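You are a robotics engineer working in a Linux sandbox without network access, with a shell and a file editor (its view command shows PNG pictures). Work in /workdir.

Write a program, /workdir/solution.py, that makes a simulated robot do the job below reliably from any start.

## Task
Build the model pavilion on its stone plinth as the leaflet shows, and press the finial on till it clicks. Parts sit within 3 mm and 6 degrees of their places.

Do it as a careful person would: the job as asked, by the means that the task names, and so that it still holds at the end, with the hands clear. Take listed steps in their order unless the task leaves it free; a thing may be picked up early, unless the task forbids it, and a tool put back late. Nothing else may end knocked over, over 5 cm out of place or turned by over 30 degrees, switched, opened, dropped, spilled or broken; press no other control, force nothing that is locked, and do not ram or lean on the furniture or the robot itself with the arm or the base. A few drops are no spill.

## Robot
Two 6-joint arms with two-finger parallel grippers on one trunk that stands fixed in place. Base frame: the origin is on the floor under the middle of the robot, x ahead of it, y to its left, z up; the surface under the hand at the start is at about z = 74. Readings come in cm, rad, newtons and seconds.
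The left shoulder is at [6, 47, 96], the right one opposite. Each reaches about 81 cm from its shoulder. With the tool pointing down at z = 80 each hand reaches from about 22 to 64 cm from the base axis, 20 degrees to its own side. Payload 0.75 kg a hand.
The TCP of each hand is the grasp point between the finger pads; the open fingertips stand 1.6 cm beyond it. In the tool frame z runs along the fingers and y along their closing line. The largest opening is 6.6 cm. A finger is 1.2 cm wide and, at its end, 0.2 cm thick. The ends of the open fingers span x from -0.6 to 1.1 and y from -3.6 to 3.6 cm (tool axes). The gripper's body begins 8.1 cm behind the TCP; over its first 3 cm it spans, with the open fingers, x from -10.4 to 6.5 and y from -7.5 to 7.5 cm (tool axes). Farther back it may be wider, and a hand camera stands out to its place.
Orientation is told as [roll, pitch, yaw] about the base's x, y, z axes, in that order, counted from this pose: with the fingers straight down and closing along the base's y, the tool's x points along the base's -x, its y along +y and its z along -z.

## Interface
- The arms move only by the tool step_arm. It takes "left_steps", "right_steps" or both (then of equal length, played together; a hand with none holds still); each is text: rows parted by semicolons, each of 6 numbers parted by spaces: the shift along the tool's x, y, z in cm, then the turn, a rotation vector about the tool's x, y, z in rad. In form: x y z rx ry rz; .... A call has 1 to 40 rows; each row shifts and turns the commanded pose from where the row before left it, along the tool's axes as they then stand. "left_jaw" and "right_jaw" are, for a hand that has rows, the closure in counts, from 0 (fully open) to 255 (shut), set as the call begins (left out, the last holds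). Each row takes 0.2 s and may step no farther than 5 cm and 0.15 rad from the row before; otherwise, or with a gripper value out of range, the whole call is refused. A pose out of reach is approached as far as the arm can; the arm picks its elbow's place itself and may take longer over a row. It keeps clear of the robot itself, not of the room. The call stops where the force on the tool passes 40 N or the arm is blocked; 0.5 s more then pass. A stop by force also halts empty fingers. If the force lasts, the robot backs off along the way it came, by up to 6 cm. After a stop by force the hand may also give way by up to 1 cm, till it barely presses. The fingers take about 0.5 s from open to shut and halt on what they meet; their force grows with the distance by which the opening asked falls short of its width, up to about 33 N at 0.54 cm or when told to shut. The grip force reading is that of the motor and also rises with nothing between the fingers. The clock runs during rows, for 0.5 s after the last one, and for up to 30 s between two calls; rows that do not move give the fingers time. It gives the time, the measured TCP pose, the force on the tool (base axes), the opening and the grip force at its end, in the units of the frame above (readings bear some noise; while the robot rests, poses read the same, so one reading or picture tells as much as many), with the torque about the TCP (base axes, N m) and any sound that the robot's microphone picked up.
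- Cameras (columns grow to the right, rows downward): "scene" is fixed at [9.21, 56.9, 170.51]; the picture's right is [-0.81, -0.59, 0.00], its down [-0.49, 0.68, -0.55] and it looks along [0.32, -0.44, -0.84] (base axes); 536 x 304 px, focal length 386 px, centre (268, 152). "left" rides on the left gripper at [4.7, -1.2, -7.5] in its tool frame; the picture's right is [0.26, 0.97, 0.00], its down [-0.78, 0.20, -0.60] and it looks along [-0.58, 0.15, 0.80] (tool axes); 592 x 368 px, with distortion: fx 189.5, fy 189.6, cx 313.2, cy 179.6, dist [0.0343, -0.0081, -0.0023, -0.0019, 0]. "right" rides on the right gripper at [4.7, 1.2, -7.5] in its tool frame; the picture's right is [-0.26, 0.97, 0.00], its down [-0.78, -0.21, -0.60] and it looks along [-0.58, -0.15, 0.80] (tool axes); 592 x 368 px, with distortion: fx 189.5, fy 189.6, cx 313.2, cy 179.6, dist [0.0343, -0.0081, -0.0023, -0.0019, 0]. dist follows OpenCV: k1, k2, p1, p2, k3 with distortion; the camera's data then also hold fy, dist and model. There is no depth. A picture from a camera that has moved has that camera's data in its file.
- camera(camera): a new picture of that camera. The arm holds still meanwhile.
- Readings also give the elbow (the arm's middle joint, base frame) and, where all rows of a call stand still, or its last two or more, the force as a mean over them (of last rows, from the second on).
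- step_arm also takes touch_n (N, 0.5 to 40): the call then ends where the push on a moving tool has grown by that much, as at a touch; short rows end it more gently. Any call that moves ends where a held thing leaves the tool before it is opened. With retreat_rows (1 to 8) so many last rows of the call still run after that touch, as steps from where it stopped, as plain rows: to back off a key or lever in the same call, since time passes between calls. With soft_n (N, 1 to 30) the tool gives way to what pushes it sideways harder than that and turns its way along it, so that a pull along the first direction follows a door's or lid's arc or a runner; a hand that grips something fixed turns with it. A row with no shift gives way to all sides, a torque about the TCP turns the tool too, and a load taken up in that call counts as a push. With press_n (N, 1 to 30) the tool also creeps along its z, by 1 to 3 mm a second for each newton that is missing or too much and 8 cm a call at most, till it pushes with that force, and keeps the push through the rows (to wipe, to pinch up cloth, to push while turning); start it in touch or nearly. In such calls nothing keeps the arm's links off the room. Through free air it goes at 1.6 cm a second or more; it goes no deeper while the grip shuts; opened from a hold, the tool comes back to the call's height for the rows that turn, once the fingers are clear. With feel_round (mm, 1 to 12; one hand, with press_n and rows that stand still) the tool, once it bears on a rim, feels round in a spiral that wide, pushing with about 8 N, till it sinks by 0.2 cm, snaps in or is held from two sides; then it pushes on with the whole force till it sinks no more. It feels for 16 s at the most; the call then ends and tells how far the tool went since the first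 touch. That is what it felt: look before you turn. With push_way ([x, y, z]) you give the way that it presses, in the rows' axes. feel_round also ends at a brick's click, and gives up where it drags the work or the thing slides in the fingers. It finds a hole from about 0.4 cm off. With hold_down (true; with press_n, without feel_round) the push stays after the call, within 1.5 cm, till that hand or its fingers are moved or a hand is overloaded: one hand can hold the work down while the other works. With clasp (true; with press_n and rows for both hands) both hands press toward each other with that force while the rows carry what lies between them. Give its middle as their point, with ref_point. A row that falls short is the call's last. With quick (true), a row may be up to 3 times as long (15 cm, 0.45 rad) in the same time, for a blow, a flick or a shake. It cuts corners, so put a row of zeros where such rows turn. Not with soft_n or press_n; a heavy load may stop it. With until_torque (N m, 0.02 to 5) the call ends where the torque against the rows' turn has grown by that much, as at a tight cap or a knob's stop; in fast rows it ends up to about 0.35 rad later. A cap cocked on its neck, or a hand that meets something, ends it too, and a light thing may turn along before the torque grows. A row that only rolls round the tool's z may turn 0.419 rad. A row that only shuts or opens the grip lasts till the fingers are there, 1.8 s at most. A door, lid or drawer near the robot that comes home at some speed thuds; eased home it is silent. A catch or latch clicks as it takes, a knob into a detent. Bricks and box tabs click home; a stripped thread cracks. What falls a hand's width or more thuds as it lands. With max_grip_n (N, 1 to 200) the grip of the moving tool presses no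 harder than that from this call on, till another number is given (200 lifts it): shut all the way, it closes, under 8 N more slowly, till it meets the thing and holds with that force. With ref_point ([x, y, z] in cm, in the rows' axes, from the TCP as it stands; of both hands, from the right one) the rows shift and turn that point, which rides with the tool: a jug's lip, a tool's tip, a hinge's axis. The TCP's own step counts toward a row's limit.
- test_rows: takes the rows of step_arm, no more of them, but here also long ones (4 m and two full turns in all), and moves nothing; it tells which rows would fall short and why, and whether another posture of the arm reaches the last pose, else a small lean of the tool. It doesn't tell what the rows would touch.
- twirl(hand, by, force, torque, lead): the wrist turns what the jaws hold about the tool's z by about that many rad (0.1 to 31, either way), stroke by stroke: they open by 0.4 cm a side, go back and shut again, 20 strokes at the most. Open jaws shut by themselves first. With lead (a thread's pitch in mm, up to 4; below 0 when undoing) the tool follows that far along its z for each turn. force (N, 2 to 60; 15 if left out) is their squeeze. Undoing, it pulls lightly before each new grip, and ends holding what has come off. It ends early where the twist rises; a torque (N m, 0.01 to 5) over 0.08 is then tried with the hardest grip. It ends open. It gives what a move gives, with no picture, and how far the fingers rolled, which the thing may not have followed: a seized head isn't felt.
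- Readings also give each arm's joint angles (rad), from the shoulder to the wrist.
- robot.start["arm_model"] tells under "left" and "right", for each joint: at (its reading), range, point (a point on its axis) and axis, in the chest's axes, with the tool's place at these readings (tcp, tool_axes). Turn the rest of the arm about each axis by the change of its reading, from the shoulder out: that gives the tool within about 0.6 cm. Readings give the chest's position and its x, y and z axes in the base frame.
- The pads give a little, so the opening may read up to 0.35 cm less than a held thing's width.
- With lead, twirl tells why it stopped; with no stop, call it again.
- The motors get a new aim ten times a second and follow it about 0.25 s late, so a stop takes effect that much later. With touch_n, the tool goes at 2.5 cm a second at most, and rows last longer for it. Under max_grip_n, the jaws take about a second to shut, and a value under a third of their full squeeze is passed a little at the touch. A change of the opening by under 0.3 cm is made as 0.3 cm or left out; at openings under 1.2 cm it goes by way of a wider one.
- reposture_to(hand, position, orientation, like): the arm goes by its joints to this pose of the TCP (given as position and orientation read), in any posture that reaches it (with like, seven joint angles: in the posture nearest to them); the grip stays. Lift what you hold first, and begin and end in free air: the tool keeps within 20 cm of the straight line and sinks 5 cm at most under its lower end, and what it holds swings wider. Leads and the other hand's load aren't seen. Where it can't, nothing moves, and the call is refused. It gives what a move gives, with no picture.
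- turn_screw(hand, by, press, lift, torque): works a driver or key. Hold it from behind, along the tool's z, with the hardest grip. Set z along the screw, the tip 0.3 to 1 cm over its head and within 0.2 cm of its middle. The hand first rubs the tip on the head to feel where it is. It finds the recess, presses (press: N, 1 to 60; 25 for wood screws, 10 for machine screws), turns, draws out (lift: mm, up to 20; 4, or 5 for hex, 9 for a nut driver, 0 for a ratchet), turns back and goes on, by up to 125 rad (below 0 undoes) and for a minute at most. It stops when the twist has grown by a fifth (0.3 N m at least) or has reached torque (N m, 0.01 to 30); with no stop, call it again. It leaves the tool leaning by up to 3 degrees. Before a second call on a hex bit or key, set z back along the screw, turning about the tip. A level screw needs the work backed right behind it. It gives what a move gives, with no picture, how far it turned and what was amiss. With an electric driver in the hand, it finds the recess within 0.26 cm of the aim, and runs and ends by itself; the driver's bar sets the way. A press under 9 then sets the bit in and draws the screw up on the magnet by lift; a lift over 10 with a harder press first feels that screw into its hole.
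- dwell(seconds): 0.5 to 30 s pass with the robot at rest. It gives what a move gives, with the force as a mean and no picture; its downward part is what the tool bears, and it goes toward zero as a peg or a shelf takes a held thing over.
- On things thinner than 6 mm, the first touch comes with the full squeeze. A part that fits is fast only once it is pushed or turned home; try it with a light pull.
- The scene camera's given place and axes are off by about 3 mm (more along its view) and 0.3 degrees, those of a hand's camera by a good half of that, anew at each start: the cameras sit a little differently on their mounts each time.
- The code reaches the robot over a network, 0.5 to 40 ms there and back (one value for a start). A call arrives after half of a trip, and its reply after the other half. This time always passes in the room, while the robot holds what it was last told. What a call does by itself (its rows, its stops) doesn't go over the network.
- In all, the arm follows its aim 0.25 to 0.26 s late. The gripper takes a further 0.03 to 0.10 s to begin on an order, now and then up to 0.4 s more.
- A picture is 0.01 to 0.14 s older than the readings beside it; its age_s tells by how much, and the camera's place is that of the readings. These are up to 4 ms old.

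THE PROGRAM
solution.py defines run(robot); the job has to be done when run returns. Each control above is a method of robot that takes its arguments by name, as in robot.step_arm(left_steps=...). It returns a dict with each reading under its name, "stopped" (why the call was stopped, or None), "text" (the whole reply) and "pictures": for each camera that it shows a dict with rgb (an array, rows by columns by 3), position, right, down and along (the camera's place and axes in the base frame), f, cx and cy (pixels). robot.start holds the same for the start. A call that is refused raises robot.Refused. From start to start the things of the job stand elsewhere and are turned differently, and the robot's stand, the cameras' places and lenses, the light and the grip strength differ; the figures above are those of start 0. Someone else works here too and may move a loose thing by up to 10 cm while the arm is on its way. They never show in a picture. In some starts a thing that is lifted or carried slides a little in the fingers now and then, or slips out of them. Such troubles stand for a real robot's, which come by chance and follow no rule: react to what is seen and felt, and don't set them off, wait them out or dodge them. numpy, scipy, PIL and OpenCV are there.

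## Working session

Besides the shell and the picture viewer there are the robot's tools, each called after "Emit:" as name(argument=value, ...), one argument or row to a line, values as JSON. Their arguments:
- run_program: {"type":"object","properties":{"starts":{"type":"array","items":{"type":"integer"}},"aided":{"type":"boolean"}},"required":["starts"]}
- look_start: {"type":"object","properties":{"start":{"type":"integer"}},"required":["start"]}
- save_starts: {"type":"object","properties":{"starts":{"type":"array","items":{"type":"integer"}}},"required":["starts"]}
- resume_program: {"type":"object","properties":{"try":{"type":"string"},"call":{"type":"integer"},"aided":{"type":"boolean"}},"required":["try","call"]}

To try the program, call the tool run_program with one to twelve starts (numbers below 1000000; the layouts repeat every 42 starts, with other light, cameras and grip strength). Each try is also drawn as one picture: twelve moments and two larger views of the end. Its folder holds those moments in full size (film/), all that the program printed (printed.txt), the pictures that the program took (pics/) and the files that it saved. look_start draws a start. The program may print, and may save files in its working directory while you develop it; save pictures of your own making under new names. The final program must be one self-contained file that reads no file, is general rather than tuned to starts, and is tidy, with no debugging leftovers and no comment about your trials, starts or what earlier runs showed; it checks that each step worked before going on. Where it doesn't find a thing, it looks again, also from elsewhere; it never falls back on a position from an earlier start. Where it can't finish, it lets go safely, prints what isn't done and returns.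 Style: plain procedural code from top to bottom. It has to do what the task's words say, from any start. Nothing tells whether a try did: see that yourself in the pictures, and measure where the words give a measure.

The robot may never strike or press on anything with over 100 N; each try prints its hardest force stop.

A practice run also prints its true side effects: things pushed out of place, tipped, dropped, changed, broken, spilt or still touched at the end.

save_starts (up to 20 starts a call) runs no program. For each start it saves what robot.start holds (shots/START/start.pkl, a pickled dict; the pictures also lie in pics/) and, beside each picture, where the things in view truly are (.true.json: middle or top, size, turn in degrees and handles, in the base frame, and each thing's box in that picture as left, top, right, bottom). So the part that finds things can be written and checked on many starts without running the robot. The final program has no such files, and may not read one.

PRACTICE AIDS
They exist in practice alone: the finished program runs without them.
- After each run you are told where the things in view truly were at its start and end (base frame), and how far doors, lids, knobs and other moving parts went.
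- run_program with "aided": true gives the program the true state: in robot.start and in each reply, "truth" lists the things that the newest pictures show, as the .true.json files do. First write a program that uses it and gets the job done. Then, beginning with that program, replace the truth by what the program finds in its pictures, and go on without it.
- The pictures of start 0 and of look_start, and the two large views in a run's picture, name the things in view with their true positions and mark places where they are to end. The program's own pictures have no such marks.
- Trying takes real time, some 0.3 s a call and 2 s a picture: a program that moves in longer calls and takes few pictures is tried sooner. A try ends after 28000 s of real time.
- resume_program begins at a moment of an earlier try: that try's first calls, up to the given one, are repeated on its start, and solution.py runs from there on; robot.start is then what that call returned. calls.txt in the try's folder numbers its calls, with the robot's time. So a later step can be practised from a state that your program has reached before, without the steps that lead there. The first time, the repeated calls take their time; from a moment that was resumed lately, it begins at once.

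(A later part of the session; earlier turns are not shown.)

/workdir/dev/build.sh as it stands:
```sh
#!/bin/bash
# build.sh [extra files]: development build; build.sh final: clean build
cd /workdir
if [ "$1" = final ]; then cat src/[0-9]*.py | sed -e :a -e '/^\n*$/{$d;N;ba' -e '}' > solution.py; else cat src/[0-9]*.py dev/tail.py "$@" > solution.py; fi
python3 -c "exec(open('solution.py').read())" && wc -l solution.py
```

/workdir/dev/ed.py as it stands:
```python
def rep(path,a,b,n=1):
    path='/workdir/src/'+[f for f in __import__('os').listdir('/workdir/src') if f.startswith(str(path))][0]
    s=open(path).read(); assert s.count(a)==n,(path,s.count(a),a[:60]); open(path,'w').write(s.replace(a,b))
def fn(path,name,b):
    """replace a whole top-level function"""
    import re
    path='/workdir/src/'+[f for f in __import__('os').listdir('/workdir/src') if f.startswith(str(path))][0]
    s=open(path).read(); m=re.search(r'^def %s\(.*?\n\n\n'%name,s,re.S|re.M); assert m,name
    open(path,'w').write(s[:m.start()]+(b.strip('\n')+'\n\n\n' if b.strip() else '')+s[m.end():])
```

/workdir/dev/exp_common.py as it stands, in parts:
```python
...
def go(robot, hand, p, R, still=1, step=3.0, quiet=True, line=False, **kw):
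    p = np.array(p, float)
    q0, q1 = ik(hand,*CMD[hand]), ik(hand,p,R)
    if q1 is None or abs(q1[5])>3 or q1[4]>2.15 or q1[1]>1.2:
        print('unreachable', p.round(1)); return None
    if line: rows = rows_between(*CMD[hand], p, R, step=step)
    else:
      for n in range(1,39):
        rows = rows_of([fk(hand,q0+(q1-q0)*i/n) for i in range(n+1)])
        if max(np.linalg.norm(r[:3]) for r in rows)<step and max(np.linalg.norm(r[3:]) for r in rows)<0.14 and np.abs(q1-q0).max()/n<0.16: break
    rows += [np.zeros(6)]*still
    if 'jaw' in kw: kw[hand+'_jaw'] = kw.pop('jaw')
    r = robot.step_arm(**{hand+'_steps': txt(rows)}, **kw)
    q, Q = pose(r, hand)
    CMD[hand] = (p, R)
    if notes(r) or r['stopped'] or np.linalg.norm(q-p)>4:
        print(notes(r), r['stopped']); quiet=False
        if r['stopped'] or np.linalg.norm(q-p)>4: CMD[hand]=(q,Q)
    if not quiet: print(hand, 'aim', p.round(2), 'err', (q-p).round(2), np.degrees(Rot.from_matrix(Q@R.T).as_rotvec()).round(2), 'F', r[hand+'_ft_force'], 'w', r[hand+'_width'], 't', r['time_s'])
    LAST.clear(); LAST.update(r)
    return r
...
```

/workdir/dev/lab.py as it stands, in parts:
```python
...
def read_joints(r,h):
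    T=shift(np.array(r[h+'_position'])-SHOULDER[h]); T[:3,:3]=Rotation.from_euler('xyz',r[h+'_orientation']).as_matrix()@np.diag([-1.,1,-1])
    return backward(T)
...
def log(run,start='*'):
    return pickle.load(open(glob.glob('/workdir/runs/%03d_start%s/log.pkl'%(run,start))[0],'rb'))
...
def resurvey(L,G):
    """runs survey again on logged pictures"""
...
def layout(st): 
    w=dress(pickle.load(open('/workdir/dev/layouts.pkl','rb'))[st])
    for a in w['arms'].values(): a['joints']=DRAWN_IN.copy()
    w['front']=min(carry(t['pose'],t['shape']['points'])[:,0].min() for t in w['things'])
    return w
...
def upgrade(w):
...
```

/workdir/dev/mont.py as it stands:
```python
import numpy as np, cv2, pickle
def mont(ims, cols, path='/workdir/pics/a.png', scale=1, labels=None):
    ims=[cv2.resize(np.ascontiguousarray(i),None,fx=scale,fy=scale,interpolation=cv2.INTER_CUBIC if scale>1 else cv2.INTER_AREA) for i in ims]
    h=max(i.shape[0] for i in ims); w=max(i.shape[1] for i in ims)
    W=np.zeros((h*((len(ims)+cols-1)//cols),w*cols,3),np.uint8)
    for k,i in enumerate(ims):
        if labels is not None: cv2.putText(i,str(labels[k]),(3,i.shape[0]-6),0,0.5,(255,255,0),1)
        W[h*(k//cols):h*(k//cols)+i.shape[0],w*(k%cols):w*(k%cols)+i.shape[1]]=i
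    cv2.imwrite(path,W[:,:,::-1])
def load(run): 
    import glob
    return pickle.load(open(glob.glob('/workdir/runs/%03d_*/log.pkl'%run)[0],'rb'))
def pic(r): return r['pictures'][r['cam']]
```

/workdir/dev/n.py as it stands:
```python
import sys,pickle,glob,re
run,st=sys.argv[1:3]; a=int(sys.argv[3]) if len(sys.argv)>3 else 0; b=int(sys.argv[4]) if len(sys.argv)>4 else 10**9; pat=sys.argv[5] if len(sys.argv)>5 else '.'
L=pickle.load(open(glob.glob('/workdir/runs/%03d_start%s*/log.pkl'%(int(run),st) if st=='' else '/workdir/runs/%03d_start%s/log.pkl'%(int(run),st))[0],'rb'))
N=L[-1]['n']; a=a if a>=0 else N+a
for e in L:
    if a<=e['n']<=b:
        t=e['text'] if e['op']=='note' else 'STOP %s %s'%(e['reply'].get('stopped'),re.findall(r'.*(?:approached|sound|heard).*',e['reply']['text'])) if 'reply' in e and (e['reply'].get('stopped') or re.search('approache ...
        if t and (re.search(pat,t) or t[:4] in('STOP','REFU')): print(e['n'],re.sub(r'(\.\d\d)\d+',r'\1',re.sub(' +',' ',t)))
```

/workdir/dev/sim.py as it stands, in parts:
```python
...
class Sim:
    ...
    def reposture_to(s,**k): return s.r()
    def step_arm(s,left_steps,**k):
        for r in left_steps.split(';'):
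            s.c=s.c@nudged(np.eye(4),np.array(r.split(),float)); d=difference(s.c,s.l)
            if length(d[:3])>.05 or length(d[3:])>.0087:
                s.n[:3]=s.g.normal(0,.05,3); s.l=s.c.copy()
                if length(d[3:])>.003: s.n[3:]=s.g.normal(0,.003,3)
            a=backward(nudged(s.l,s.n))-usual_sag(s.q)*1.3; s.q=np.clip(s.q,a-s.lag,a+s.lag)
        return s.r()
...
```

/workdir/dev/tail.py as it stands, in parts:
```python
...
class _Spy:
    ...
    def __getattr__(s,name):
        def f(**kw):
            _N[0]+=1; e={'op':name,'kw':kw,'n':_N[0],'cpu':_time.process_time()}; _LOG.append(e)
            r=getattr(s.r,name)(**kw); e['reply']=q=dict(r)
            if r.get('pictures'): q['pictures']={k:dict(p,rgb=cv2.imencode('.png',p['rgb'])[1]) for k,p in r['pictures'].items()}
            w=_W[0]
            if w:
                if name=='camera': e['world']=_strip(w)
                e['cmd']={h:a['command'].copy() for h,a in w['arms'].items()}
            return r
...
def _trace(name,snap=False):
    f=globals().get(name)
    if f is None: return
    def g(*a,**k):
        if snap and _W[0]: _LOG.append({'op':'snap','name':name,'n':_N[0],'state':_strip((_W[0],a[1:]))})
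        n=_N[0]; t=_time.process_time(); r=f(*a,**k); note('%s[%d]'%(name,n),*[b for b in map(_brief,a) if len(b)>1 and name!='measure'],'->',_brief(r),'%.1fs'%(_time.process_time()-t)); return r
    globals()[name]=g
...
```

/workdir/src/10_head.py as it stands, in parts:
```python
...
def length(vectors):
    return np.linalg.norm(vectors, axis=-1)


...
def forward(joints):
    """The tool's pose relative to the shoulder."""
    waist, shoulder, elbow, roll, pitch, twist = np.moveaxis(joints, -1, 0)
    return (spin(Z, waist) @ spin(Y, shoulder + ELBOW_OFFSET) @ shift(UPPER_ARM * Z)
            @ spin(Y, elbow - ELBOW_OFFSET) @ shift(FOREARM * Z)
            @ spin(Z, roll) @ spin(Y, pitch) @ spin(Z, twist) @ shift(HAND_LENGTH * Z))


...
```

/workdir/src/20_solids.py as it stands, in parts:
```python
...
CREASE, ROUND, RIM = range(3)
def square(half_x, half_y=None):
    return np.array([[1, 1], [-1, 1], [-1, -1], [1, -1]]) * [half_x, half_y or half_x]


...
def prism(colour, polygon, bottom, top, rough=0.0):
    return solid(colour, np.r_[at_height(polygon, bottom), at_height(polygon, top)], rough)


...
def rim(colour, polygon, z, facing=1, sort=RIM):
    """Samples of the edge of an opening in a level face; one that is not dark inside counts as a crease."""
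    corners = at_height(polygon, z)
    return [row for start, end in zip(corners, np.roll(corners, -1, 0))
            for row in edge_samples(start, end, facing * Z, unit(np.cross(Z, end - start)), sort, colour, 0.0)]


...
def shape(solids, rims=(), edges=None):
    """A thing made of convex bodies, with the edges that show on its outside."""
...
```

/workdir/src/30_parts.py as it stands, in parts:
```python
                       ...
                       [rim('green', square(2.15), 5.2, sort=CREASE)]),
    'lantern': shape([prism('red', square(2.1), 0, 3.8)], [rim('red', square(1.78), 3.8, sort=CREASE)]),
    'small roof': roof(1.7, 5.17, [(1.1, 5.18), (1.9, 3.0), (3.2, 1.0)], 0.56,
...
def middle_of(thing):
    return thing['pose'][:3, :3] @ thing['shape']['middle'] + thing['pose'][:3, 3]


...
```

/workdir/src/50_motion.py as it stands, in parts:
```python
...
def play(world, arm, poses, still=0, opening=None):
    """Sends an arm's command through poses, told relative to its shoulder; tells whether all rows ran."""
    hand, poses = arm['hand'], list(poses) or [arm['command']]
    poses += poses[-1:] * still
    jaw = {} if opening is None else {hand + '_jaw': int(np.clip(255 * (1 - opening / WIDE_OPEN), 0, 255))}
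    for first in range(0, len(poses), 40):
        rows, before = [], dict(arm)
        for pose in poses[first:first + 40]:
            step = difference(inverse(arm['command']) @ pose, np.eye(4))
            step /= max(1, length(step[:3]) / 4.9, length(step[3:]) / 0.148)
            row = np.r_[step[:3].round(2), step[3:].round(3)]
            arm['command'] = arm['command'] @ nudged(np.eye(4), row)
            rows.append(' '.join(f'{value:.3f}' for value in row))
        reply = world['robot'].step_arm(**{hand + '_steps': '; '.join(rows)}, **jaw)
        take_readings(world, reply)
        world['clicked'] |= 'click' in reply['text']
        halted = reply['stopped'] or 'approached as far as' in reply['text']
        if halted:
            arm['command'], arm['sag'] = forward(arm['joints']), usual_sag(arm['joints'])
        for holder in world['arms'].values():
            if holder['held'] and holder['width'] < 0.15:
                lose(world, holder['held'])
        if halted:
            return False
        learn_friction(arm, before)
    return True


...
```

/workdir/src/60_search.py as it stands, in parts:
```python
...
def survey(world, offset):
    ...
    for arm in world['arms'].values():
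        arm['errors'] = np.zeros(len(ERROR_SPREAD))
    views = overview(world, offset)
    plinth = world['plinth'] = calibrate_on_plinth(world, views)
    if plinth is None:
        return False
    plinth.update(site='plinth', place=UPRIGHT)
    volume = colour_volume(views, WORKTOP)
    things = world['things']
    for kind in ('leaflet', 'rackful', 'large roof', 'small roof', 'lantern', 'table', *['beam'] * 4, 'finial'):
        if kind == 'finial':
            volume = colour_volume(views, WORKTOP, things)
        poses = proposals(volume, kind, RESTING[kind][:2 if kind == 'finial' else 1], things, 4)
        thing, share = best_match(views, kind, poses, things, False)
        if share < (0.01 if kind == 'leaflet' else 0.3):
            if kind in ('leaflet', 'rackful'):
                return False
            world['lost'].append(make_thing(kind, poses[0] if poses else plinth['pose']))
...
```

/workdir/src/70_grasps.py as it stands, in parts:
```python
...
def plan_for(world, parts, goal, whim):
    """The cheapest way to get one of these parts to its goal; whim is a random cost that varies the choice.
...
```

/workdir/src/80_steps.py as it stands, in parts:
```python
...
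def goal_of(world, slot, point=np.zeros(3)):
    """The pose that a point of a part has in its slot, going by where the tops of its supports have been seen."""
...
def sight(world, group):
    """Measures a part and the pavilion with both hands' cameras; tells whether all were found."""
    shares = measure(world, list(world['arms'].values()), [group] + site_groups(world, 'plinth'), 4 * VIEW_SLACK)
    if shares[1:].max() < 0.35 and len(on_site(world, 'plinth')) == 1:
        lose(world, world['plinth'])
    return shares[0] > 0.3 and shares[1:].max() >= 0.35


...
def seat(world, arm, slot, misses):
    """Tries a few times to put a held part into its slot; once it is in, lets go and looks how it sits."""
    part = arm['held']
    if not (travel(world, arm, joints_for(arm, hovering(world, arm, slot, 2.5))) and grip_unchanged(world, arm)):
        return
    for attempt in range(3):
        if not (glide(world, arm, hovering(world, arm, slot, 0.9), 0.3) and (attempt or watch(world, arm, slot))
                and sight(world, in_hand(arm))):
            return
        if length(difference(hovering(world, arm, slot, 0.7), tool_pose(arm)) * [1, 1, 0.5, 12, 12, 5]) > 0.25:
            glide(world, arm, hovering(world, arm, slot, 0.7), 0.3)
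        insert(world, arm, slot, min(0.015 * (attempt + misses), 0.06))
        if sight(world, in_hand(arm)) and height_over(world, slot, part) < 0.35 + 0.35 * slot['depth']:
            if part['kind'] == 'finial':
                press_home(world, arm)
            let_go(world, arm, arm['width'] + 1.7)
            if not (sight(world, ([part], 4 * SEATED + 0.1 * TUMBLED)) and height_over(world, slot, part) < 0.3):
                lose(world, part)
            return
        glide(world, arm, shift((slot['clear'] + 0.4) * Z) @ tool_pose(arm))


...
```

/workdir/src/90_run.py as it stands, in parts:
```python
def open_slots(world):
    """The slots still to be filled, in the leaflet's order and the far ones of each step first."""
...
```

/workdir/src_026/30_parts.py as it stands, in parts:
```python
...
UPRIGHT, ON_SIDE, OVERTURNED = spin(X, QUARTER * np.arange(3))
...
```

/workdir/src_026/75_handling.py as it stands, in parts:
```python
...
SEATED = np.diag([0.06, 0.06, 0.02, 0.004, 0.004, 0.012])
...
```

View /workdir/pics/a.png

```text
The path /workdir/pics/a.png does not exist. Please provide a valid path.
```

```bash
cd /workdir/dev && python3 - <<'E'
from ed import *
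rep(30,"shape([prism('red', square(2.1), 0, 3.8)], [rim('red', square(1.78), 3.8, sort=CREASE)]),","shape([prism('red', square(2.02), 0, 0.75), prism('red', square(2.09), 0.75, 3.8)],\n                     [rim('red', square(1.77), 3.8, sort=CREASE)]),")
rep(60,"    things = world['things']\n    for kind in ('leaflet'","    things, world['lost'] = world['things'], []\n    for kind in ('leaflet'")
rep(80,"""            if not (sight(world, ([part], 4 * SEATED""","""            part['pose'] = goal_of(world, slot)
            if not (sight(world, ([part], 4 * SEATED""")
E
cat mk.py; ls ../runs | tr '\n' ' '
```

```text
exec(open('/workdir/dev/lab.py').read())
import resource
for a in sys.argv[1:]:
    run,st=map(int,a.split(':'))
    L=log(run,st); t=time.time(); ok,w,V=resurvey(L,G)
    print(st,ok,len(w['things']),'%.0fs'%(time.time()-t),resource.getrusage(0).ru_maxrss//1000,'MB',' '.join('%s%d'%(x['kind'][:2],100*agreement(nearest_views(V,x),x,w['things'])) for x in w['things']))
    for v in V:
        for k in ('light','maps'): v.pop(k)
        for b in v['blockers']: b.pop('shape',None)
    w.pop('robot',None)
    for t_ in w['things']: t_.pop('shape')
    pickle.dump((w,V),open('/workdir/dev/sv%d.pkl'%st,'wb'))
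001_start0 004_start14 005_start14 006_start14 007_start14 008_start14 009_start0 009_start1 009_start2 010_start14 011_start14 012_start14 013_start14 014_start11 014_start22 014_start3 014_start31 014_start35 014_start38 015_start0 015_start1 015_start10 015_start12 015_start15 015_start16 015_start2 015_start4 015_start5 015_start6 015_start8 015_start9 016_start1 016_start10 016_start20 016_start21 016_start23 016_start24 016_start25 016_start27 016_start28 016_start29 016_start30 016_start5 017_start13 017_start17 017_start18 017_start19 017_start26 017_start32 017_start33 017_start34 017_start36 017_start37 017_start39 017_start7 018_start0 018_start2 018_start3 018_start4 019_start0 020_start14 020_start37 020_start5 021_start14 021_start5 021_start6 022_start14 022_start5 022_start6 023_start5 023_start6 024_start5 025_start5 025_start6 026_start0 026_start11 026_start3 026_start37 026_start4 026_start5 026_start6 026_start8 
```

```bash
cd /workdir/dev && cat > reg.py <<'E'
"""survey regression: reg.py starts"""
exec(open('/workdir/dev/lab.py').read())
for st in map(int,sys.argv[1:]):
    run=max(int(f.split('/')[3][:3]) for f in glob.glob('/workdir/runs/01[4-7]_start%d/log.pkl'%st)+glob.glob('/workdir/runs/020_start%d/log.pkl'%st))
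    L=log(run,st); t=time.time(); ok,w,V=resurvey(L,G); ref=layout(st); bad=[]
    for r in ref['things']:
        c=[x for x in w['things'] if x['kind']==r['kind']]
        if not c: bad.append(r['kind']+' missing'); continue
        x=min(c,key=lambda x:length(middle_of(x)-middle_of(r))); d=length(middle_of(x)-middle_of(r))
        if d>0.4+(r['kind']=='leaflet') or abs(x['pose'][2,2]-r['pose'][2,2])>.3: bad.append('%s %.1f %.1f/%.1f'%(r['kind'],d,x['pose'][2,2],r['pose'][2,2]))
    print(st,ok,'%.0fs'%(time.time()-t),bad,[x['kind'] for x in w['lost']],flush=True)
E
cat > feas.py <<'E'
exec(open('/workdir/dev/lab.py').read())
for st in map(int,sys.argv[1:]):
    w=layout(st); w['plinth']['place']=UPRIGHT; upgrade(w); o=[]; t=time.time()
    for slot in open_slots(w):
        kind=slot['kind']; goal=goal_of(w,slot)
        p=plan_for(w,[x for x in w['things'] if x['kind']==kind and x.get('site')!='plinth'],goal,0)
        o.append('%s%s%.1f'%('s'*('squared' in p),p['arm']['hand'][0],p['cost'])); p['part'].update(pose=goal,place=slot['place'],site='plinth')
    print('%2d'%st,' '.join('%5s'%x for x in o),'%.0fs'%(time.time()-t),flush=True)
E
(python3 reg.py 1 2 7 > /tmp/a.txt 2>&1 & python3 feas.py 0 5 9 18 > /tmp/b.txt 2>&1; wait); cat /tmp/a.txt /tmp/b.txt
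```

```text
1 True 34s [] []
2 True 32s [] []
7 True 35s [] []
 0  l0.8  l1.2  l0.2  l0.6  l0.3  l0.4  l0.3  l0.4  l0.4  l0.6  l0.6  l0.8  r0.2  r0.4  r0.2  r0.5 7s
 5  l0.7  l0.2  l0.2  l0.9  l0.4  l0.3  l0.7  l0.8  l0.4  l0.4  l0.3  l0.4  r0.3  r0.2  r0.4  r0.6 6s
 9  l0.5  linf  r0.7  l0.2  r1.1  l0.5  l0.4  l0.3  l5.8  l1.1  l1.9  l0.6  r0.4  r2.1  r0.5  r0.7 15s
18  l0.2  l2.1  l0.6  l1.3  l1.2  l0.3  l0.4  l0.4  l2.7 sl2.0  l1.2  l1.2 sr0.2  l0.2  r1.8  r1.3 7s
```

```bash
cd /workdir && cat > dev/x1.py <<'E'
for _n in 'press_home survey travel glide measure close_on let_go watch lower seek find_in plan_for slanting_pick lose set_aside'.split(): _trace(_n)
for _n in 'fill pick_up hand_over put_down seat'.split(): _trace(_n,True)
E
sed -i "s/e\['reply'\]=q=dict(r)/e['reply']=q=dict(r); name=='camera' or q.pop('truth',0)/" dev/tail.py; dev/build.sh dev/x1.py
```

```text
1930 solution.py
```

Emit:
run_program(
  starts=[0,7,14,17,5,6,11,37,3,8],
  aided=true,
)

```text
start 0: the program ran to its end; ended at 2095 s after 1523 calls; force stops 0; side effects: none; picture: runs/027_start0/film.png
truly, at the start (base frame, cm): 
truly, at the end (base frame, cm): stone plinth middle [37.6, 1.2, 75.2], turned 97.0 degrees; pavilion column middle [31.7, -5.1, 80.7], turned 63.0 degrees; pavilion column middle [30.3, 5.9, 80.7], turned 8.0 degrees; pavilion column middle [41.2, 7.2, 80.7], turned 175.0 degrees; pavilion railing middle [35.8, 6.5, 77.7], turned 7.0 degrees; pavilion railing middle [31.0, 0.5, 77.7], turned -83.0 degrees; pavilion railing middle [37.1, -4.4, 77.7], turned 7.0 degrees; model table middle [36.5, 1.1, 77.5], turned 68.0 degrees; pavilion beam middle [23.9, -1.6, 74.7], turned 115.0 degrees; pavilion beam middle [40.3, 2.1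, 84.5], turned 106.0 degrees; pavilion beam middle [39.2, -5.8, 81.1], turned 59.0 degrees; pavilion beam middle [54.1, 25.8, 74.7], turned -90.0 degrees; large pavilion roof middle [51.7, -22.8, 76.6], turned 172.0 degrees; pavilion lantern middle [29.1, -39.7, 75.9], turned -104.0 degrees; small pavilion roof middle [33.3, -23.7, 76.7], turned 103.0 degrees; roof finial middle [38.8, -39.5, 75.1], turned 31.0 degrees
Not done. Still to be placed: beam, beam, large roof, lantern, small roof, finial
calls 1523 pictures 225 cpu 425 real 3548

start 7: the program ran to its end; ended at 2847 s after 1635 calls; force stops 1, the hardest at 45 N; side effects: none; picture: runs/027_start7/film.png
truly, at the start (base frame, cm): stone plinth middle [45.4, -9.6, 75.2], turned -83.0 degrees; pavilion column middle [35.3, 27.8, 80.2], turned -90.0 degrees; pavilion column middle [35.3, 22.2, 80.2], turned -90.0 degrees; pavilion column middle [29.7, 27.8, 80.2], turned -90.0 degrees; pavilion column middle [29.7, 22.2, 80.2], turned -90.0 degrees; pavilion railing middle [32.4, 17.0, 77.1], turned 0.0 degrees; pavilion railing middle [32.4, 12.5, 77.1], turned 0.0 degrees; pavilion railing middle [32.4, 8.0, 77.1], turned 0.0 degrees; model table middle [27.9, -2.0, 75.9], turned -73.0 degrees; pavilion beam middle [39.5, 37.6, 74.7], turned 169.0 degrees; pavilion beam middle [59.0, -3.8, 74.7], turned -95.0 degrees; pavilion beam middle [51.4, 24.0, 74.7], turned -92.0 degrees; pavilion beam middle [60.8, 18.6, 74.7], turned -67.0 degrees; large pavilion roof middle [50.3, -32.7, 76.6], turned -12.0 degrees; pavilion lantern middle [33.9, -44.2, 75.9], turned -43.0 degrees; small pavilion roof middle [31.5, -33.3, 76.7], turned -16.0 degrees
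truly, at the end (base frame, cm): stone plinth middle [45.4, -9.6, 75.2], turned -83.0 degrees; pavilion column middle [52.5, -14.3, 80.7], turned 174.0 degrees; pavilion railing middle [47.0, -15.0, 77.7], turned 7.0 degrees; pavilion railing middle [51.9, -8.8, 77.7], turned 97.0 degrees; large pavilion roof middle [46.5, -9.6, 88.5], turned -84.0 degrees; pavilion lantern middle [46.6, -9.7, 92.5], turned 96.0 degrees; small pavilion roof middle [32.3, -15.0, 77.3], turned -143.0 degrees; roof finial middle [46.7, -10.9, 95.1], turned -111.0 degrees
Not done. Still to be placed: finial
calls 1635 pictures 297 cpu 637 real 4263

start 14: the program ran to its end; ended at 3138 s after 2179 calls; force stops 6, the hardest at 48 N; side effects: none; picture: runs/027_start14/film.png
truly, at the start (base frame, cm): stone plinth middle [39.3, -9.1, 75.2], turned 55.0 degrees; pavilion column middle [32.5, 28.8, 80.2], turned -86.0 degrees; pavilion column middle [32.9, 23.2, 80.2], turned -86.0 degrees; pavilion column middle [26.9, 28.4, 80.2], turned -86.0 degrees; pavilion column middle [27.3, 22.8, 80.2], turned -86.0 degrees; pavilion railing middle [30.5, 17.8, 77.1], turned 4.0 degrees; pavilion railing middle [30.8, 13.3, 77.1], turned 4.0 degrees; pavilion railing middle [31.2, 8.8, 77.1], turned 4.0 degrees; model table middle [61.7, 19.3, 75.9], turned 143.0 degrees; pavilion beam middle [36.2, 38.4, 74.7], turned -43.0 degrees; pavilion beam middle [39.9, 13.7, 74.7], turned -96.0 degrees; pavilion beam middle [46.4, 22.1, 74.7], turned -108.0 degrees; pavilion beam middle [55.6, 19.7, 74.7], turned -84.0 degrees; large pavilion roof middle [44.9, -33.4, 76.6], turned -88.0 degrees; pavilion lantern middle [22.8, -44.3, 75.9], turned 4.0 degrees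; small pavilion roof middle [24.5, -34.1, 76.7], turned -79.0 degrees
truly, at the end (base frame, cm): stone plinth middle [39.3, -9.1, 75.2], turned 55.0 degrees; pavilion column middle [46.1, -7.1, 80.7], turned 59.0 degrees; pavilion column middle [30.8, -9.9, 80.7], turned -44.0 degrees; pavilion column middle [37.0, -0.8, 80.7], turned 129.0 degrees; pavilion railing middle [33.9, -5.4, 77.7], turned 55.0 degrees; pavilion railing middle [41.6, -4.0, 77.7], turned -35.0 degrees; large pavilion roof middle [38.6, -8.4, 88.4], turned -125.0 degrees; small pavilion roof middle [38.7, -8.4, 96.1], turned 145.0 degrees; roof finial middle [38.6, -8.4, 99.8], turned -67.0 degrees
Not done. Still to be placed: finial
calls 2179 pictures 343 cpu 553 real 5239

start 17: the program ran to its end; ended at 2369 s after 1707 calls; force stops 4, the hardest at 49 N; side effects: none; picture: runs/027_start17/film.png
truly, at the start (base frame, cm): stone plinth middle [48.8, -4.9, 75.2], turned -163.0 degrees; pavilion column middle [41.1, 34.6, 80.2], turned -96.0 degrees; pavilion column middle [40.6, 29.0, 80.2], turned -96.0 degrees; pavilion column middle [35.6, 35.2, 80.2], turned -96.0 degrees; pavilion column middle [35.0, 29.6, 80.2], turned -96.0 degrees; pavilion railing middle [37.2, 24.2, 77.1], turned -6.0 degrees; pavilion railing middle [36.8, 19.7, 77.1], turned -6.0 degrees; pavilion railing middle [36.3, 15.2, 77.1], turned -6.0 degrees; model table middle [62.3, 11.5, 75.9], turned 47.0 degrees; pavilion beam middle [48.6, 26.8, 74.7], turned -83.0 degrees; pavilion beam middle [52.9, 26.5, 74.7], turned 91.0 degrees; pavilion beam middle [66.8, 23.7, 74.7], turned -79.0 degrees; pavilion beam middle [58.2, 26.9, 74.7], turned -82.0 degrees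; large pavilion roof middle [56.0, -28.0, 76.6], turned -8.0 degrees; pavilion lantern middle [41.6, -26.5, 75.9], turned 153.0 degrees; small pavilion roof middle [50.0, -48.6, 76.7], turned -94.0 degrees
truly, at the end (base frame, cm): stone plinth middle [48.9, -5.0, 75.2], turned -164.0 degrees; pavilion column middle [53.0, 0.8, 80.7], turned -15.0 degrees; pavilion column middle [56.1, -9.8, 80.7], turned -68.0 degrees; pavilion column middle [45.5, -12.9, 80.7], turned -44.0 degrees; pavilion column middle [42.4, -2.4, 80.7], turned 120.0 degrees; pavilion railing middle [44.0, -7.7, 77.7], turned 106.0 degrees; pavilion railing middle [50.8, -11.4, 77.7], turned 17.0 degrees; pavilion railing middle [54.5, -4.6, 77.7], turned -74.0 degrees; large pavilion roof middle [49.3, -6.1, 88.4], turned -74.0 degrees; pavilion lantern middle [49.3, -6.1, 92.1], turned -164.0 degrees; small pavilion roof middle [44.3, -26.1, 77.4], turned -153.0 degrees; roof finial middle [45.6, -28.6, 75.2], turned -143.0 degrees; parts holder middle [37.3, 25.1, 74.9], turned -96.0 degrees
Not done. Still to be placed: finial
calls 1707 pictures 280 cpu 522 real 4165

start 5: the program ran to its end; ended at 2314 s after 1433 calls; force stops 2, the hardest at 41 N; side effects: none; picture: runs/027_start5/film.png
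truly, at the start (base frame, cm): 
truly, at the end (base frame, cm): stone plinth middle [41.4, 6.3, 75.2], turned 70.0 degrees; pavilion column middle [47.4, 10.0, 80.7], turned 19.0 degrees; pavilion column middle [37.0, 13.7, 80.7], turned 28.0 degrees; pavilion column middle [33.4, 3.4, 80.7], turned 37.0 degrees; pavilion railing middle [35.3, 8.4, 77.7], turned 70.0 degrees; pavilion railing middle [30.6, 11.2, 74.3], turned 70.0 degrees; pavilion beam middle [45.6, 4.8, 85.9], turned -110.0 degrees; pavilion beam middle [42.2, 11.9, 85.9], turned 161.0 degrees; large pavilion roof middle [40.4, 6.6, 88.5], turned 160.0 degrees; pavilion lantern middle [24.5, -9.2, 76.1], turned -87.0 degrees; small pavilion roof middle [48.0, 22.9, 76.7], turned -54.0 degrees; roof finial middle [48.0, 22.9, 80.4], turned -15.0 degrees; parts holder middle [25.3, 31.7, 74.9], turned -90.0 degrees
Not done. Still to be placed: finial
calls 1433 pictures 261 cpu 678 real 4492

start 6: the program ran to its end; ended at 2634 s after 1571 calls; force stops 1, the hardest at 51 N; side effects: none; picture: runs/027_start6/film.png
truly, at the start (base frame, cm): 
truly, at the end (base frame, cm): stone plinth middle [34.2, 5.7, 75.2], turned -132.0 degrees; pavilion column middle [35.4, -2.8, 80.7], turned 138.0 degrees; pavilion column middle [27.2, 4.6, 80.7], turned 151.0 degrees; pavilion railing middle [31.2, 0.9, 77.7], turned -42.0 degrees; model table middle [35.0, 4.9, 77.5], turned -72.0 degrees; large pavilion roof middle [35.1, 4.9, 88.4], turned -132.0 degrees; pavilion lantern middle [53.7, 4.8, 75.9], turned -164.0 degrees; small pavilion roof middle [34.9, 4.7, 93.7], turned -85.0 degrees; roof finial middle [34.4, 4.0, 97.2], turned -14.0 degrees;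 parts holder middle [29.7, 32.3, 74.9], turned -94.0 degrees
Not done. Still to be placed: finial
calls 1571 pictures 292 cpu 628 real 5203

start 11: the program ran to its end; ended at 1570 s after 1070 calls; force stops 0; side effects: pv beam is still touched; picture: runs/027_start11/film.png
truly, at the start (base frame, cm): 
truly, at the end (base frame, cm): 
Not done. Still to be placed: beam, beam, beam, beam, large roof, lantern, small roof, finial
calls 1070 pictures 187 cpu 377 real 2484

start 37: the program ran to its end; ended at 2359 s after 1452 calls; force stops 2, the hardest at 44 N; side effects: pv finial is still touched; picture: runs/027_start37/film.png
truly, at the start (base frame, cm): 
truly, at the end (base frame, cm): stone plinth middle [30.1, -4.0, 75.2], turned -103.0 degrees; large pavilion roof middle [31.3, -4.3, 88.4], turned -13.0 degrees; pavilion lantern middle [33.7, -5.4, 92.9], turned -34.0 degrees; small pavilion roof middle [34.9, -46.5, 109.3], turned 2.0 degrees; roof finial middle [34.6, -46.7, 112.9], turned -3.0 degrees
Not done. Still to be placed: finial
calls 1452 pictures 255 cpu 589 real 4528

start 3: the program ran to its end; ended at 2050 s after 1334 calls; force stops 2, the hardest at 40 N; side effects: none; picture: runs/027_start3/film.png
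truly, at the start (base frame, cm): 
truly, at the end (base frame, cm): stone plinth middle [46.9, 4.7, 75.2], turned -155.0 degrees; pavilion column middle [54.7, 1.0, 80.7], turned -9.0 degrees; pavilion column middle [44.7, -3.6, 80.7], turned -17.0 degrees; pavilion column middle [40.1, 6.3, 80.7], turned -32.0 degrees; pavilion railing middle [49.6, -1.3, 77.7], turned 25.0 degrees; pavilion railing middle [42.4, 1.4, 77.7], turned -66.0 degrees; pavilion railing middle [52.4, 6.1, 77.7], turned 115.0 degrees; large pavilion roof middle [47.4, 3.6, 88.5], turned 115.0 degrees; pavilion lantern middle [45.7, 2.6, 93.0], turned 6.0 degrees; small pavilion roof middle [53.7, 13.4, 78.5], turned 75.0 degrees; roof finial middle [52.8, 10.0, 77.3], turned 142.0 degrees; parts holder middle [27.5, 31.4, 74.9], turned -91.0 degrees
Not done. Still to be placed: finial
calls 1334 pictures 227 cpu 447 real 4008

start 8: the program ran to its end; ended at 2505 s after 1671 calls; force stops 1, the hardest at 40 N; side effects: none; picture: runs/027_start8/film.png
truly, at the start (base frame, cm): 
truly, at the end (base frame, cm): stone plinth middle [33.1, -2.9, 75.2], turned -176.0 degrees; pavilion column middle [38.3, 1.9, 80.7], turned -39.0 degrees; pavilion column middle [27.3, 1.1, 80.7], turned -27.0 degrees; pavilion column middle [28.1, -9.9, 80.7], turned -37.0 degrees; pavilion railing middle [33.6, -9.5, 77.7], turned 4.0 degrees; pavilion railing middle [27.7, -4.4, 77.7], turned 94.0 degrees; pavilion railing middle [38.7, -3.6, 77.7], turned -86.0 degrees; large pavilion roof middle [33.3, -4.2, 88.5], turned -176.0 degrees; pavilion lantern middle [34.1, -23.3, 75.9], turned 0.0 degrees; small pavilion roof middle [33.4, -4.1, 93.6], turned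 -113.0 degrees; roof finial middle [33.9, -4.4, 97.2], turned -113.0 degrees; parts holder middle [30.1, 25.0, 74.9], turned -88.0 degrees
Not done. Still to be placed: finial
calls 1671 pictures 266 cpu 544 real 4277
```

```bash
cd /workdir/dev && cat > s.py <<'E'
"""s.py run starts: one line per slot: what happened"""
import sys,pickle,glob,re
run=int(sys.argv[1]); sts=sys.argv[2:] or sorted((f.split('start')[1].split('/')[0] for f in glob.glob('/workdir/runs/%03d_start*/log.pkl'%run)),key=int)
for st in sts:
    L=pickle.load(open('/workdir/runs/%03d_start%s/log.pkl'%(run,st),'rb')); o=''; cur=''
    for e in L:
        if 'reply' in e:
            if e['reply'].get('stopped'): cur+='!'
            if re.search('thud|click',e['reply']['text']): cur+='<%s>'%re.search('thud|click',e['reply']['text'])[0]
        if e['op']!='note': continue
        t=e['text']; m=re.match(r'(\w+)\[(\d+)\] (.*)-> (\S+)',t)
        if t.startswith('  insert'): cur+='i'
        if not m: continue
        f,n,a,r=m.groups(); c={'pick_up':'p','hand_over':'h','put_down':'d','seek':'k','lose':'L','set_aside':'A','seat':'.','press_home':'_'}.get(f)
        if f=='lower': cur+='v' if r=='True' else 'x'
        if f=='travel' and r=='False': cur+='T'
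        if c: cur+=c.upper() if r=='False' else c
        if f=='fill': o+=' %s%s:%s%s'%(a[:2],n,cur,'' if r=='True' else ' FAIL'); cur=''
    print(st+'|'+o,cur)
E
python3 s.py 27; for s in 7 17 5; do n=$(python3 s.py 27 $s | grep -o 'fi[0-9]*' | tr -d fi); echo "-- $s"; python3 n.py 27 $s $n $((n+75)) 'measure|seat|press|height|lose|lower\[|grip' | cut -c1-100; done
```

```text
0| ta67:pv. ra104:pvx. ra151:pvx. ra194:pvx. co245:px. co285:pv. co334:pxv. co402:px. be450:pv. be491:pv. be533:pxxx.xxx.hhvxxx.hhxxvxL.kpxxx.vvvxx.vvL.kphh FAIL dA
3| ta66:pv. ra113:phvx. ra185:pvxvx. ra272:LPkLPkpvxvx. co391:pv. co442:pv. co490:px. co536:px. be583:phv. be643:pv. be686:pvxvxvx.vx. be905:pvx. la978:pv. la1022:px. sm1063:pv. fi1109:px!_.p...x!_.p........ FAIL !<thud>
5| ta67:px. ra107:pvx. ra149:pvx. ra196:pvx. co240:p..x. co291:pv. co334:px. co387:pv. be432:pv. be473:pv. be517:pvx. be585:pvx. la640:pxxx.xxx.v. la849:pv. sm891:pv. fi941:px!_L.kp.v!_.p.x.xxx.<thud>vvv.xvx.v..... FAIL !
6| ta67:pv. ra106:pvxvx. ra225:pvx. ra277:pvxvxvx.vx. co431:pv. co489:px. co536:px. co581:pv. be627:pv. be672:PLPkpv. be743:TpvxL.kpvxvx. be905:pvx. la955:pv. la996:pv. sm1038:pvv. fi1104:pxx!_.pxxx..x.........<thud>v_L.KK FAIL 
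7| ta66:pv. ra118:pvx. ra178:phvx. ra238:phvxvxvx.vx. co437:pv. co506:pv. co550:pv. co605:phv. be662:p!kphv. be755:phv. be808:p!kphvx. be941:phxvx. la1075:pv. la1116:pv. sm1162:pxxv. fi1248:px!_.px...........v_L.KK FAIL 
8| ta67:pxxx.v. ra173:pvx. ra234:pvx. ra281:phvx. co351:px. co396:px. co445:px. co510:px. be557:pv. be596:pv. be636:pvxvxL.kpvxvxvx. be978:pvxvxvx.xvxvx. la1264:px. la1308:Tpv. sm1349:pv. fi1398:px!_.pxxx.<thud>v_L.KK FAIL 
11| ta67:pdpv. ra124:pvx. ra181:pvxvx. ra271:phvxvx. co369:pv. co427:px. co483:pxv. co550:pxv. be635:phxvx.x.x..xxx..xxx.hhhhhhH FAIL A
14| ta67:LPkLPkLPkpdpx. ra208:pvx. ra258:pvx. ra306:pvx. co358:pxxx.v. co494:pv. co556:pxv. co642:pxv. be740:phv. be797:pv. be834:pvxvxvx.vx. be1017:pvxxvx.vxvxx.hvxxvx.xvxvx.vx. la1595:pv. la1636:Tpv. sm1679:pv. fi1722:px!_.px!_.LPkLPkpx!_.LPkLPkpx!_.px!_.px!_. FAIL 
17| ta67:pv. ra115:pvxvv. ra199:phvx. ra260:pvxvxvv. co361:pv. co406:phx. co478:pv. co527:pxv. be612:phxxx.xxx.v. be820:Pphv. be893:pxvxx.vxvx. be1105:phvxvx. la1228:LPkpx. la1313:pv. sm1361:pv. fi1408:px!_.px!_.p.v!_.px!_.p...... FAIL dA
37| ta67:pv. ra111:pvx. ra160:pvx. ra207:pvx. co250:pv. co296:pv. co339:px. co384:px. be434:pv. be474:pv. be514:pvxvx. be604:pxvxvx.vxL.kpvvvx. la937:pv. la980:pxv. sm1043:pv. fi1087:px!_.px!_.LPkp.xxx..xxx....... FAIL A
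-- 7
1248 measure[1246] -> [0.79 0.76 0.84] 2.3s
1248  height 0.03 [ 0.05 0.56 0.37 -1.03 -0.46 3.13]
1248 seat[1173] right small roof@ -> None 25.3s
1248  height 0.03 [ 0.05 0.56 0.37 -1.03 -0.46 3.13]
1254 measure[1253] -> [0.88 1. ] 0.1s
1257 close_on[1254] right finial@[ 51.6 -45.3 75.1] 3.90 -> True 0.0s
1262 measure[1261] -> [0.91 1. ] 0.1s
1262  grip [ -2.20 -1.04 3.81 1.20 4.68 -11.73]
1270 measure[1268] -> [0.77 0.86 0.64] 2.6s
1287 lower[1271] right [0. 0. 0.] [0.06 0.06 9. ] 0.90 0.06 -> False 0.2s
1290 measure[1288] -> [0.55 0.84 0.58] 4.5s
1290  height 0.21 [-0.09 0.50 2.19 14.02 30.77 9.50]
1290  press 4 [0. 0. 0. 0. 0. 0.] False
1291  press 7 [-1.05 -0.20 0.00 0.98 0.24 6.01] False
1292  press 10 [-1.2 -0.53 0.27 8.02 3.90 7.28] False
1293 STOP None ['heard: snap']
1293  press 13 [-1.65 -0.81 3.97 9.88 -1.26 7.29] False
1294  press 16 [-1.75 -0.74 4.36 7.70 5.90 9.37] False
1295  press 19 [-1.86 -0.74 4.76 7.14 6.91 9.38] False
1296 STOP stopped in row 2 (right hand): the force on the tool passed its limit at 45 N (the reading
1297 press_home[1290] right -> None 0.1s
1302 measure[1300] -> [0.46 0.78 0.93] 5.8s
1302  height 0.00 [-0.61 0.59 0.07 3.3 14.35 7.44]
1302 seat[1259] right finial@ -> None 17.9s
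1302  height 0.00 [-0.61 0.59 0.07 3.3 14.35 7.44]
1308 measure[1307] -> [0.93 1. ] 0.1s
1312 close_on[1308] right finial@[46.7 -9.6 97.9] 3.90 -> True 0.0s
1318 measure[1317] -> [0.49 1. ] 0.3s
1318  grip [0. 0. 0. 0. 0. 0.]
1323 measure[1321] -> [0.63 0.36 0.22] 10.0s
-- 17
1408 measure[1406] -> [0.82 0.95 0.93] 1.4s
1408  height 0.03 [-0.04 -0.06 -0.35 1.24 -1.69 11.43]
1408 seat[1371] right small roof@ -> None 9.8s
1408  height 0.03 [-0.04 -0.06 -0.35 1.24 -1.69 11.43]
1413 measure[1412] -> [0.81 1. ] 0.1s
1417 close_on[1413] right finial@[ 35. -12.3 75.1] 3.90 -> True 0.0s
1422 measure[1421] -> [0.76 1. ] 0.1s
1422  grip [ -1.89 -0.78 2.53 -4.21 -13.04 -8.65]
1428 measure[1426] -> [0.72 0.7 0.79] 1.8s
1444 lower[1429] right [0. 0. 0.] [0.06 0.06 9. ] 0.90 0.06 -> False 0.2s
1447 measure[1445] -> [0.73 0.69 0.68] 1.2s
1447  height 0.23 [-0.57 0.16 2.36 -7.40 7.13 8.48]
1447  press 4 [0. 0. 0. 0. 0. 0.] False
1448  press 7 [ 0.09 0.00 0.10 0.04 0.26 -1.95] False
1449  press 10 [-1.33 -0.48 0.62 2.89 -0.86 5.13] False
1450 STOP None ['heard: snap']
1450  press 13 [-1.69 -1.17 1.36 7.43 9.15 13.86] False
1451  press 16 [-1.06 -0.97 5.65 10.63 -0.24 10.65] False
1452  press 19 [-1.22 -0.95 5.93 6.08 5.69 6.53] False
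1453 STOP stopped in row 2 (right hand): the force on the tool passed its limit at 42 N (the reading
1454 press_home[1447] right -> None 0.1s
1459 measure[1457] -> [0.8 0.71 0.95] 1.7s
1459  height 0.03 [-0.81 -0.13 -0.32 57.44 64.28 22.40]
1459 seat[1419] right finial@ -> None 9.0s
1459  height 0.03 [-0.81 -0.13 -0.32 57.44 64.28 22.40]
1465 measure[1464] -> [0.81 1. ] 0.1s
1473 close_on[1465] right finial@[49.4 -6. 97.9] 3.90 -> True 0.1s
1478 measure[1477] -> [0.78 1. ] 0.1s
1478  grip [ 0.15 0.15 -1.30 14.72 -77.47 -21.04]
1483 measure[1481] -> [0.9 0.45 0.11] 12.5s
-- 5
941 measure[939] -> [0.81 0.84 1. ] 1.6s
941  height 0.03 [ 0.52 0.94 0.12 12.43 -6.11 3.41]
941 seat[902] right small roof@ -> None 10.3s
941  height 0.03 [ 0.52 0.94 0.12 12.43 -6.11 3.41]
946 measure[945] -> [0.96 1. ] 0.1s
949 close_on[946] right finial@[ 28.7 -11.1 75.1] 3.90 -> True 0.0s
954 measure[953] -> [0.75 1. ] 0.1s
954  grip [ -1.9 -0.51 3.95 0.05 -36.54 -3.99]
961 measure[959] -> [0.47 0.64 0.8 ] 5.5s
975 lower[963] right [0. 0. 0.] [0.06 0.06 9. ] 0.90 0.06 -> False 0.2s
978 measure[976] -> [0.52 0.59 0.45] 6.9s
978  height 0.24 [ -0.26 -0.00 2.45 -15.13 22.61 3.13]
978  press 4 [0. 0. 0. 0. 0. 0.] False
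979  press 7 [-0.40 0.12 0.22 1.93 1.1 1.85] False
980  press 10 [-1.07 0.03 0.96 1.61 4.40 3.73] False
981  press 13 [-1.41 0.15 1.30 3.52 6.20 6.60] False
982 STOP None ['heard: snap']
982  press 16 [-1.54 0.34 2.78 4.74 12.80 8.41] False
983  press 19 [-1.11 0.54 4.71 9.40 2.42 9.14] False
984 STOP stopped in row 2 (right hand): the force on the tool passed its limit at 40 N (the readings
985 press_home[978] right -> None 0.1s
991 measure[989] -> [0.3 0.59 0.88] 10.1s
991 lose[991] finial@[40.5 7.1 98. ] -> None 0.0s
991 seat[951] right finial@ -> None 27.8s
1015  height 0.09 [ 2.14 -0.29 0.93 2.77 -23.25 69.87]
```

```bash
cd /workdir/dev && cat > t.py <<'E'
exec(open('/workdir/dev/lab.py').read())
import re,collections
C=collections.Counter()
for st in 3,5,6,7,8,14,17,37:
    L=log(27,st); n=[e['n'] for e in L if e['op']=='note' and e['text'].startswith('  press')][0]; o=[]
    for e in L:
        if 'reply' in e:
            for m in re.findall('heard.*',e['reply']['text']): C[m]+=1
            if n-2<=e['n']<=n+8 and e['op']=='step_arm':
                h='left' if 'left_steps' in e['kw'] else 'right'; f=e['reply'][h+'_ft_force']
                o.append('%.0f%s%s'%(f[2],'*'*('snap' in e['reply']['text']),'!'*bool(e['reply']['stopped'])))
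                if 'snap' in e['reply']['text']: keep=e; tool=forward(read_joints(e['reply'],h))
    P=[e['text'] for e in L if e['op']=='note' and e['text'].startswith('  press') and e['n']==keep['n']]
    H=[e['text'][8:14] for e in L if e['op']=='note' and e['text'].startswith('  height') and n<=e['n']<n+16]
    print(st,' '.join(o),tool[:3,2].round(2),re.sub(' +',' ',P[0])[:40],H[:2])
print(C); print({k:v for k,v in keep['reply'].items() if not k.startswith(('left','right','chest','text'))}, keep['reply']['text'][-200:])
E
python3 t.py
```

```text
3 -1 2 7 12* 21 32 1! -2 -0 [ 0.07  0.99 -0.11]  press 13 [-1.038 -0.002 2.653 7.458 -4. [' 0.268', ' 0.018']
5 1 4 8 14 21* 29 1! -4 -4 [-0.23  0.94 -0.25]  press 16 [-1.543 0.347 2.782 4.746 12.8 [' 0.246']
6 1 4 8 12* 24 36 1! -3 -2 [-0.49  0.87  0.02]  press 13 [-1.037 -1.125 1.531 7.968 7.4 [' 0.158', ' 0.004']
7 2 4 8 19* 28 40 3! -2 -3 [-0.11  0.99 -0.01]  press 13 [-1.65 -0.813 3.979 9.884 -1.2 [' 0.219', ' 0.007']
8 -0 4 8 20* 29 1! -3 -1 -4 [ 1.    0.05 -0.05]  press 13 [ -0.231 -1.395 4.11 4.786 -11 [' 0.151', ' 0.02 ']Traceback (most recent call last):
  File "/workdir/dev/t.py", line 15, in <module>
    print(st,' '.join(o),tool[:3,2].round(2),re.sub(' +',' ',P[0])[:40],H[:2])
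                                                             ~^^^
IndexError: list index out of range
```

```bash
cd /workdir/dev && sed -i "s/,re.sub(' +',' ',P\[0\])\[:40\]//; s/for st in 3,5,6,7,8,/for st in /" t.py && python3 t.py; python3 n.py 27 14 1722 1830 'measure|seat|press|height|lose|lower\[|grip' | cut -c1-100
```

```text
1722 measure[1720] -> [0.69 0.5 1. ] 6.1s
1722  height 0.06 [ 0.54 1.39 -0.60 -1.58 -0.77 2.96]
1722 seat[1690] right small roof@ -> None 21.5s
1722  height 0.06 [ 0.54 1.39 -0.60 -1.58 -0.77 2.96]
1727 measure[1726] -> [1. 1.] 0.1s
1732 close_on[1727] right finial@[ 38.9 -54.7 75.1] 3.90 -> True 0.0s
1737 measure[1736] -> [0.85 1. ] 0.1s
1737  grip [ 0.87 -0.98 1.64 5.34 -90.89 -20.14]
1743 measure[1741] -> [0.68 0.69 0.75] 1.4s
1757 lower[1744] right [0. 0. 0.] [0.06 0.06 9. ] 0.90 0.06 -> False 0.2s
1760 measure[1758] -> [0.75 0.67 0.82] 1.3s
1760  height 0.14 [ -1.19 -1.08 1.46 -22.01 6.97 -9.70]
1760  press 4 [0. 0. 0. 0. 0. 0.] False
1761  press 7 [-0.49 -1.13 0.30 0.23 -2.51 -9.09] False
1762  press 10 [-0.27 -1.14 0.91 -0.09 -4.69 -9.16] False
1763  press 13 [-0.17 -0.96 4.12 -1.73 -4.79 -5.27] False
1764  press 16 [-0.56 -1.88 4.23 -3.37 -6.07 -7.22] False
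1765  press 19 [ -0.72 -1.59 5.35 -4.6 -10.08 -5.32] False
1766 STOP stopped in row 2 (right hand): the force on the tool passed its limit at 48 N (the reading
1767 press_home[1760] right -> None 0.1s
1772 measure[1770] -> [0.73 0.53 0.73] 4.2s
1772  height 0.08 [ 0.04 -0.52 0.85 -15.64 -9.97 -10.13 ]
1772 seat[1734] right finial@ -> None 10.4s
1772  height 0.08 [ 0.04 -0.52 0.85 -15.64 -9.97 -10.13 ]
1778 measure[1777] -> [0.96 1. ] 0.1s
1784 close_on[1778] right finial@[38.3 -8.2 98. ] 3.90 -> True 0.0s
1789 measure[1788] -> [0.94 1. ] 0.1s
1789  grip [ -1.57 0.00 0.76 -2.14 -14.33 -0.44]
1796 measure[1794] -> [0.76 0.69 0.67] 1.4s
1812 lower[1797] right [0. 0. 0.] [0.06 0.06 9. ] 0.90 0.06 -> False 0.2s
1815 measure[1813] -> [0.74 0.62 0.66] 3.5s
1815  height 0.16 [ -0.52 0.45 1.61 17.17 -17.34 11.50]
1815  press 4 [0. 0. 0. 0. 0. 0.] False
1816  press 7 [ 0.12 0.09 0.11 -0.75 -1.86 0.01 ] False
1817  press 10 [ 0.11 -0.32 0.21 -1.65 -1.48 -1.74] False
1818  press 13 [-0.26 -0.56 0.23 -4.14 -3.71 -3.33] False
1819  press 16 [-0.46 -0.76 0.44 -4.14 -3.71 -3.33] False
1820  press 19 [-0.6 -0.88 0.76 1.75 -8.39 -8.06] False
1821 STOP stopped in row 2 (right hand): the force on the tool passed its limit at 42 N (the reading
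1822 press_home[1815] right -> None 0.1s
1827 measure[1825] -> [0.74 0.65 0.78] 2.5s
1827  height 0.12 [ -0.17 -0.26 1.26 10.85 -21.98 -33.05]
1827 seat[1786] right finial@ -> None 12.5s
1827  height 0.12 [ -0.17 -0.26 1.26 10.85 -21.98 -33.05]Traceback (most recent call last):
  File "/workdir/dev/t.py", line 13, in <module>
    P=[e['text'] for e in L if e['op']=='note' and e['text'].startswith('  press') and e['n']==keep['n']]
                                                                                               ^^^^
NameError: name 'keep' is not defined. Did you mean: 'creep'?
```

```bash
cd /workdir/dev && cat >> lab.py <<'E'
def truths(e,word): return [t for t in e['reply'].get('truth',[]) if word in str(t.get('name') or t.get('thing'))]
E
cat > t.py <<'E'
exec(open('/workdir/dev/lab.py').read())
import re,collections
for st in 14,17,37,7,5,8,3,6:
    L=log(27,st); print(st,[(e['n'],m[7:]) for e in L if 'reply' in e for m in re.findall('heard.*',e['reply']['text'])])
    for n in [e['n'] for e in L if e['op']=='note' and e['text'].startswith('  press 4')][:6 if st==14 else 1]:
        o=[]
        for e in L:
            if 'reply' in e and n-6<=e['n']<=n+13:
              if e['op']=='step_arm' and e['n']<n+8:
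                h='left' if 'left_steps' in e['kw'] else 'right'; f=e['reply'][h+'_ft_force']
                o.append('%.0f%s%s'%(f[2],'*'*('snap' in e['reply']['text']),'!'*bool(e['reply']['stopped']))); tool=forward(read_joints(e['reply'],h)); wd=e['reply'][h+'_width'],e['reply'][h+'_grasp_force']
              elif e['op']=='camera':
                a,b=truths(e,'finial'),truths(e,'small')
                if a and b and e['kw']['camera']=='right': o.append(str(np.subtract(a[0]['middle'],b[0]['middle'])))
        print('  ',n,' '.join(o),tool[2,2].round(2),wd)
print(a)
E
python3 t.py; python3 show.py 27:14 finial raw 1759 1760 1771 1772 1814 1815 1826 1827
```

```text
14 []
   1760 6 7 8 8 0 5 13 17 25 36 0! -3 -0.14 (2.19, 31.7)
   1815 2 5 4 8 0 4 8 12 21 28 2! -1 -0.5 (2.18, 32.3)
   1940 2 3 6 7 1 5 7 17 23 36 2! -2 -0.65 (2.14, 32.5)
   2064 8 8 12 14 -0 3 6 13 20 29 2! -1 -0.64 (2.18, 32.1)
   2110 2 1 2 5 -1 4 7 12 19 29 2! -2 -0.47 (2.14, 32.0)
   2163 3 5 6 6 -0 4 9 13 23 35 2! -1 -0.32 (2.01, 31.9)
17 [(1450, 'snap')]
   1447 2 3 4 6 1 4 8 12* 21 34 2! -3 0.06 (2.18, 33.2)
37 [(1185, 'snap')]
   1125 4 6 6 7 0 4 9 17 25 36 0! -2 0.09 (2.2, 32.9)
7 [(1293, 'snap'), (1344, 'pop')]Traceback (most recent call last):
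  File "/workdir/dev/t.py", line 14, in <module>
    if a and b and e['kw']['camera']=='right': o.append(str(np.subtract(a[0]['middle'],b[0]['middle'])))
                                                                        ~~~~^^^^^^^^^^
KeyError: 'middle'
```

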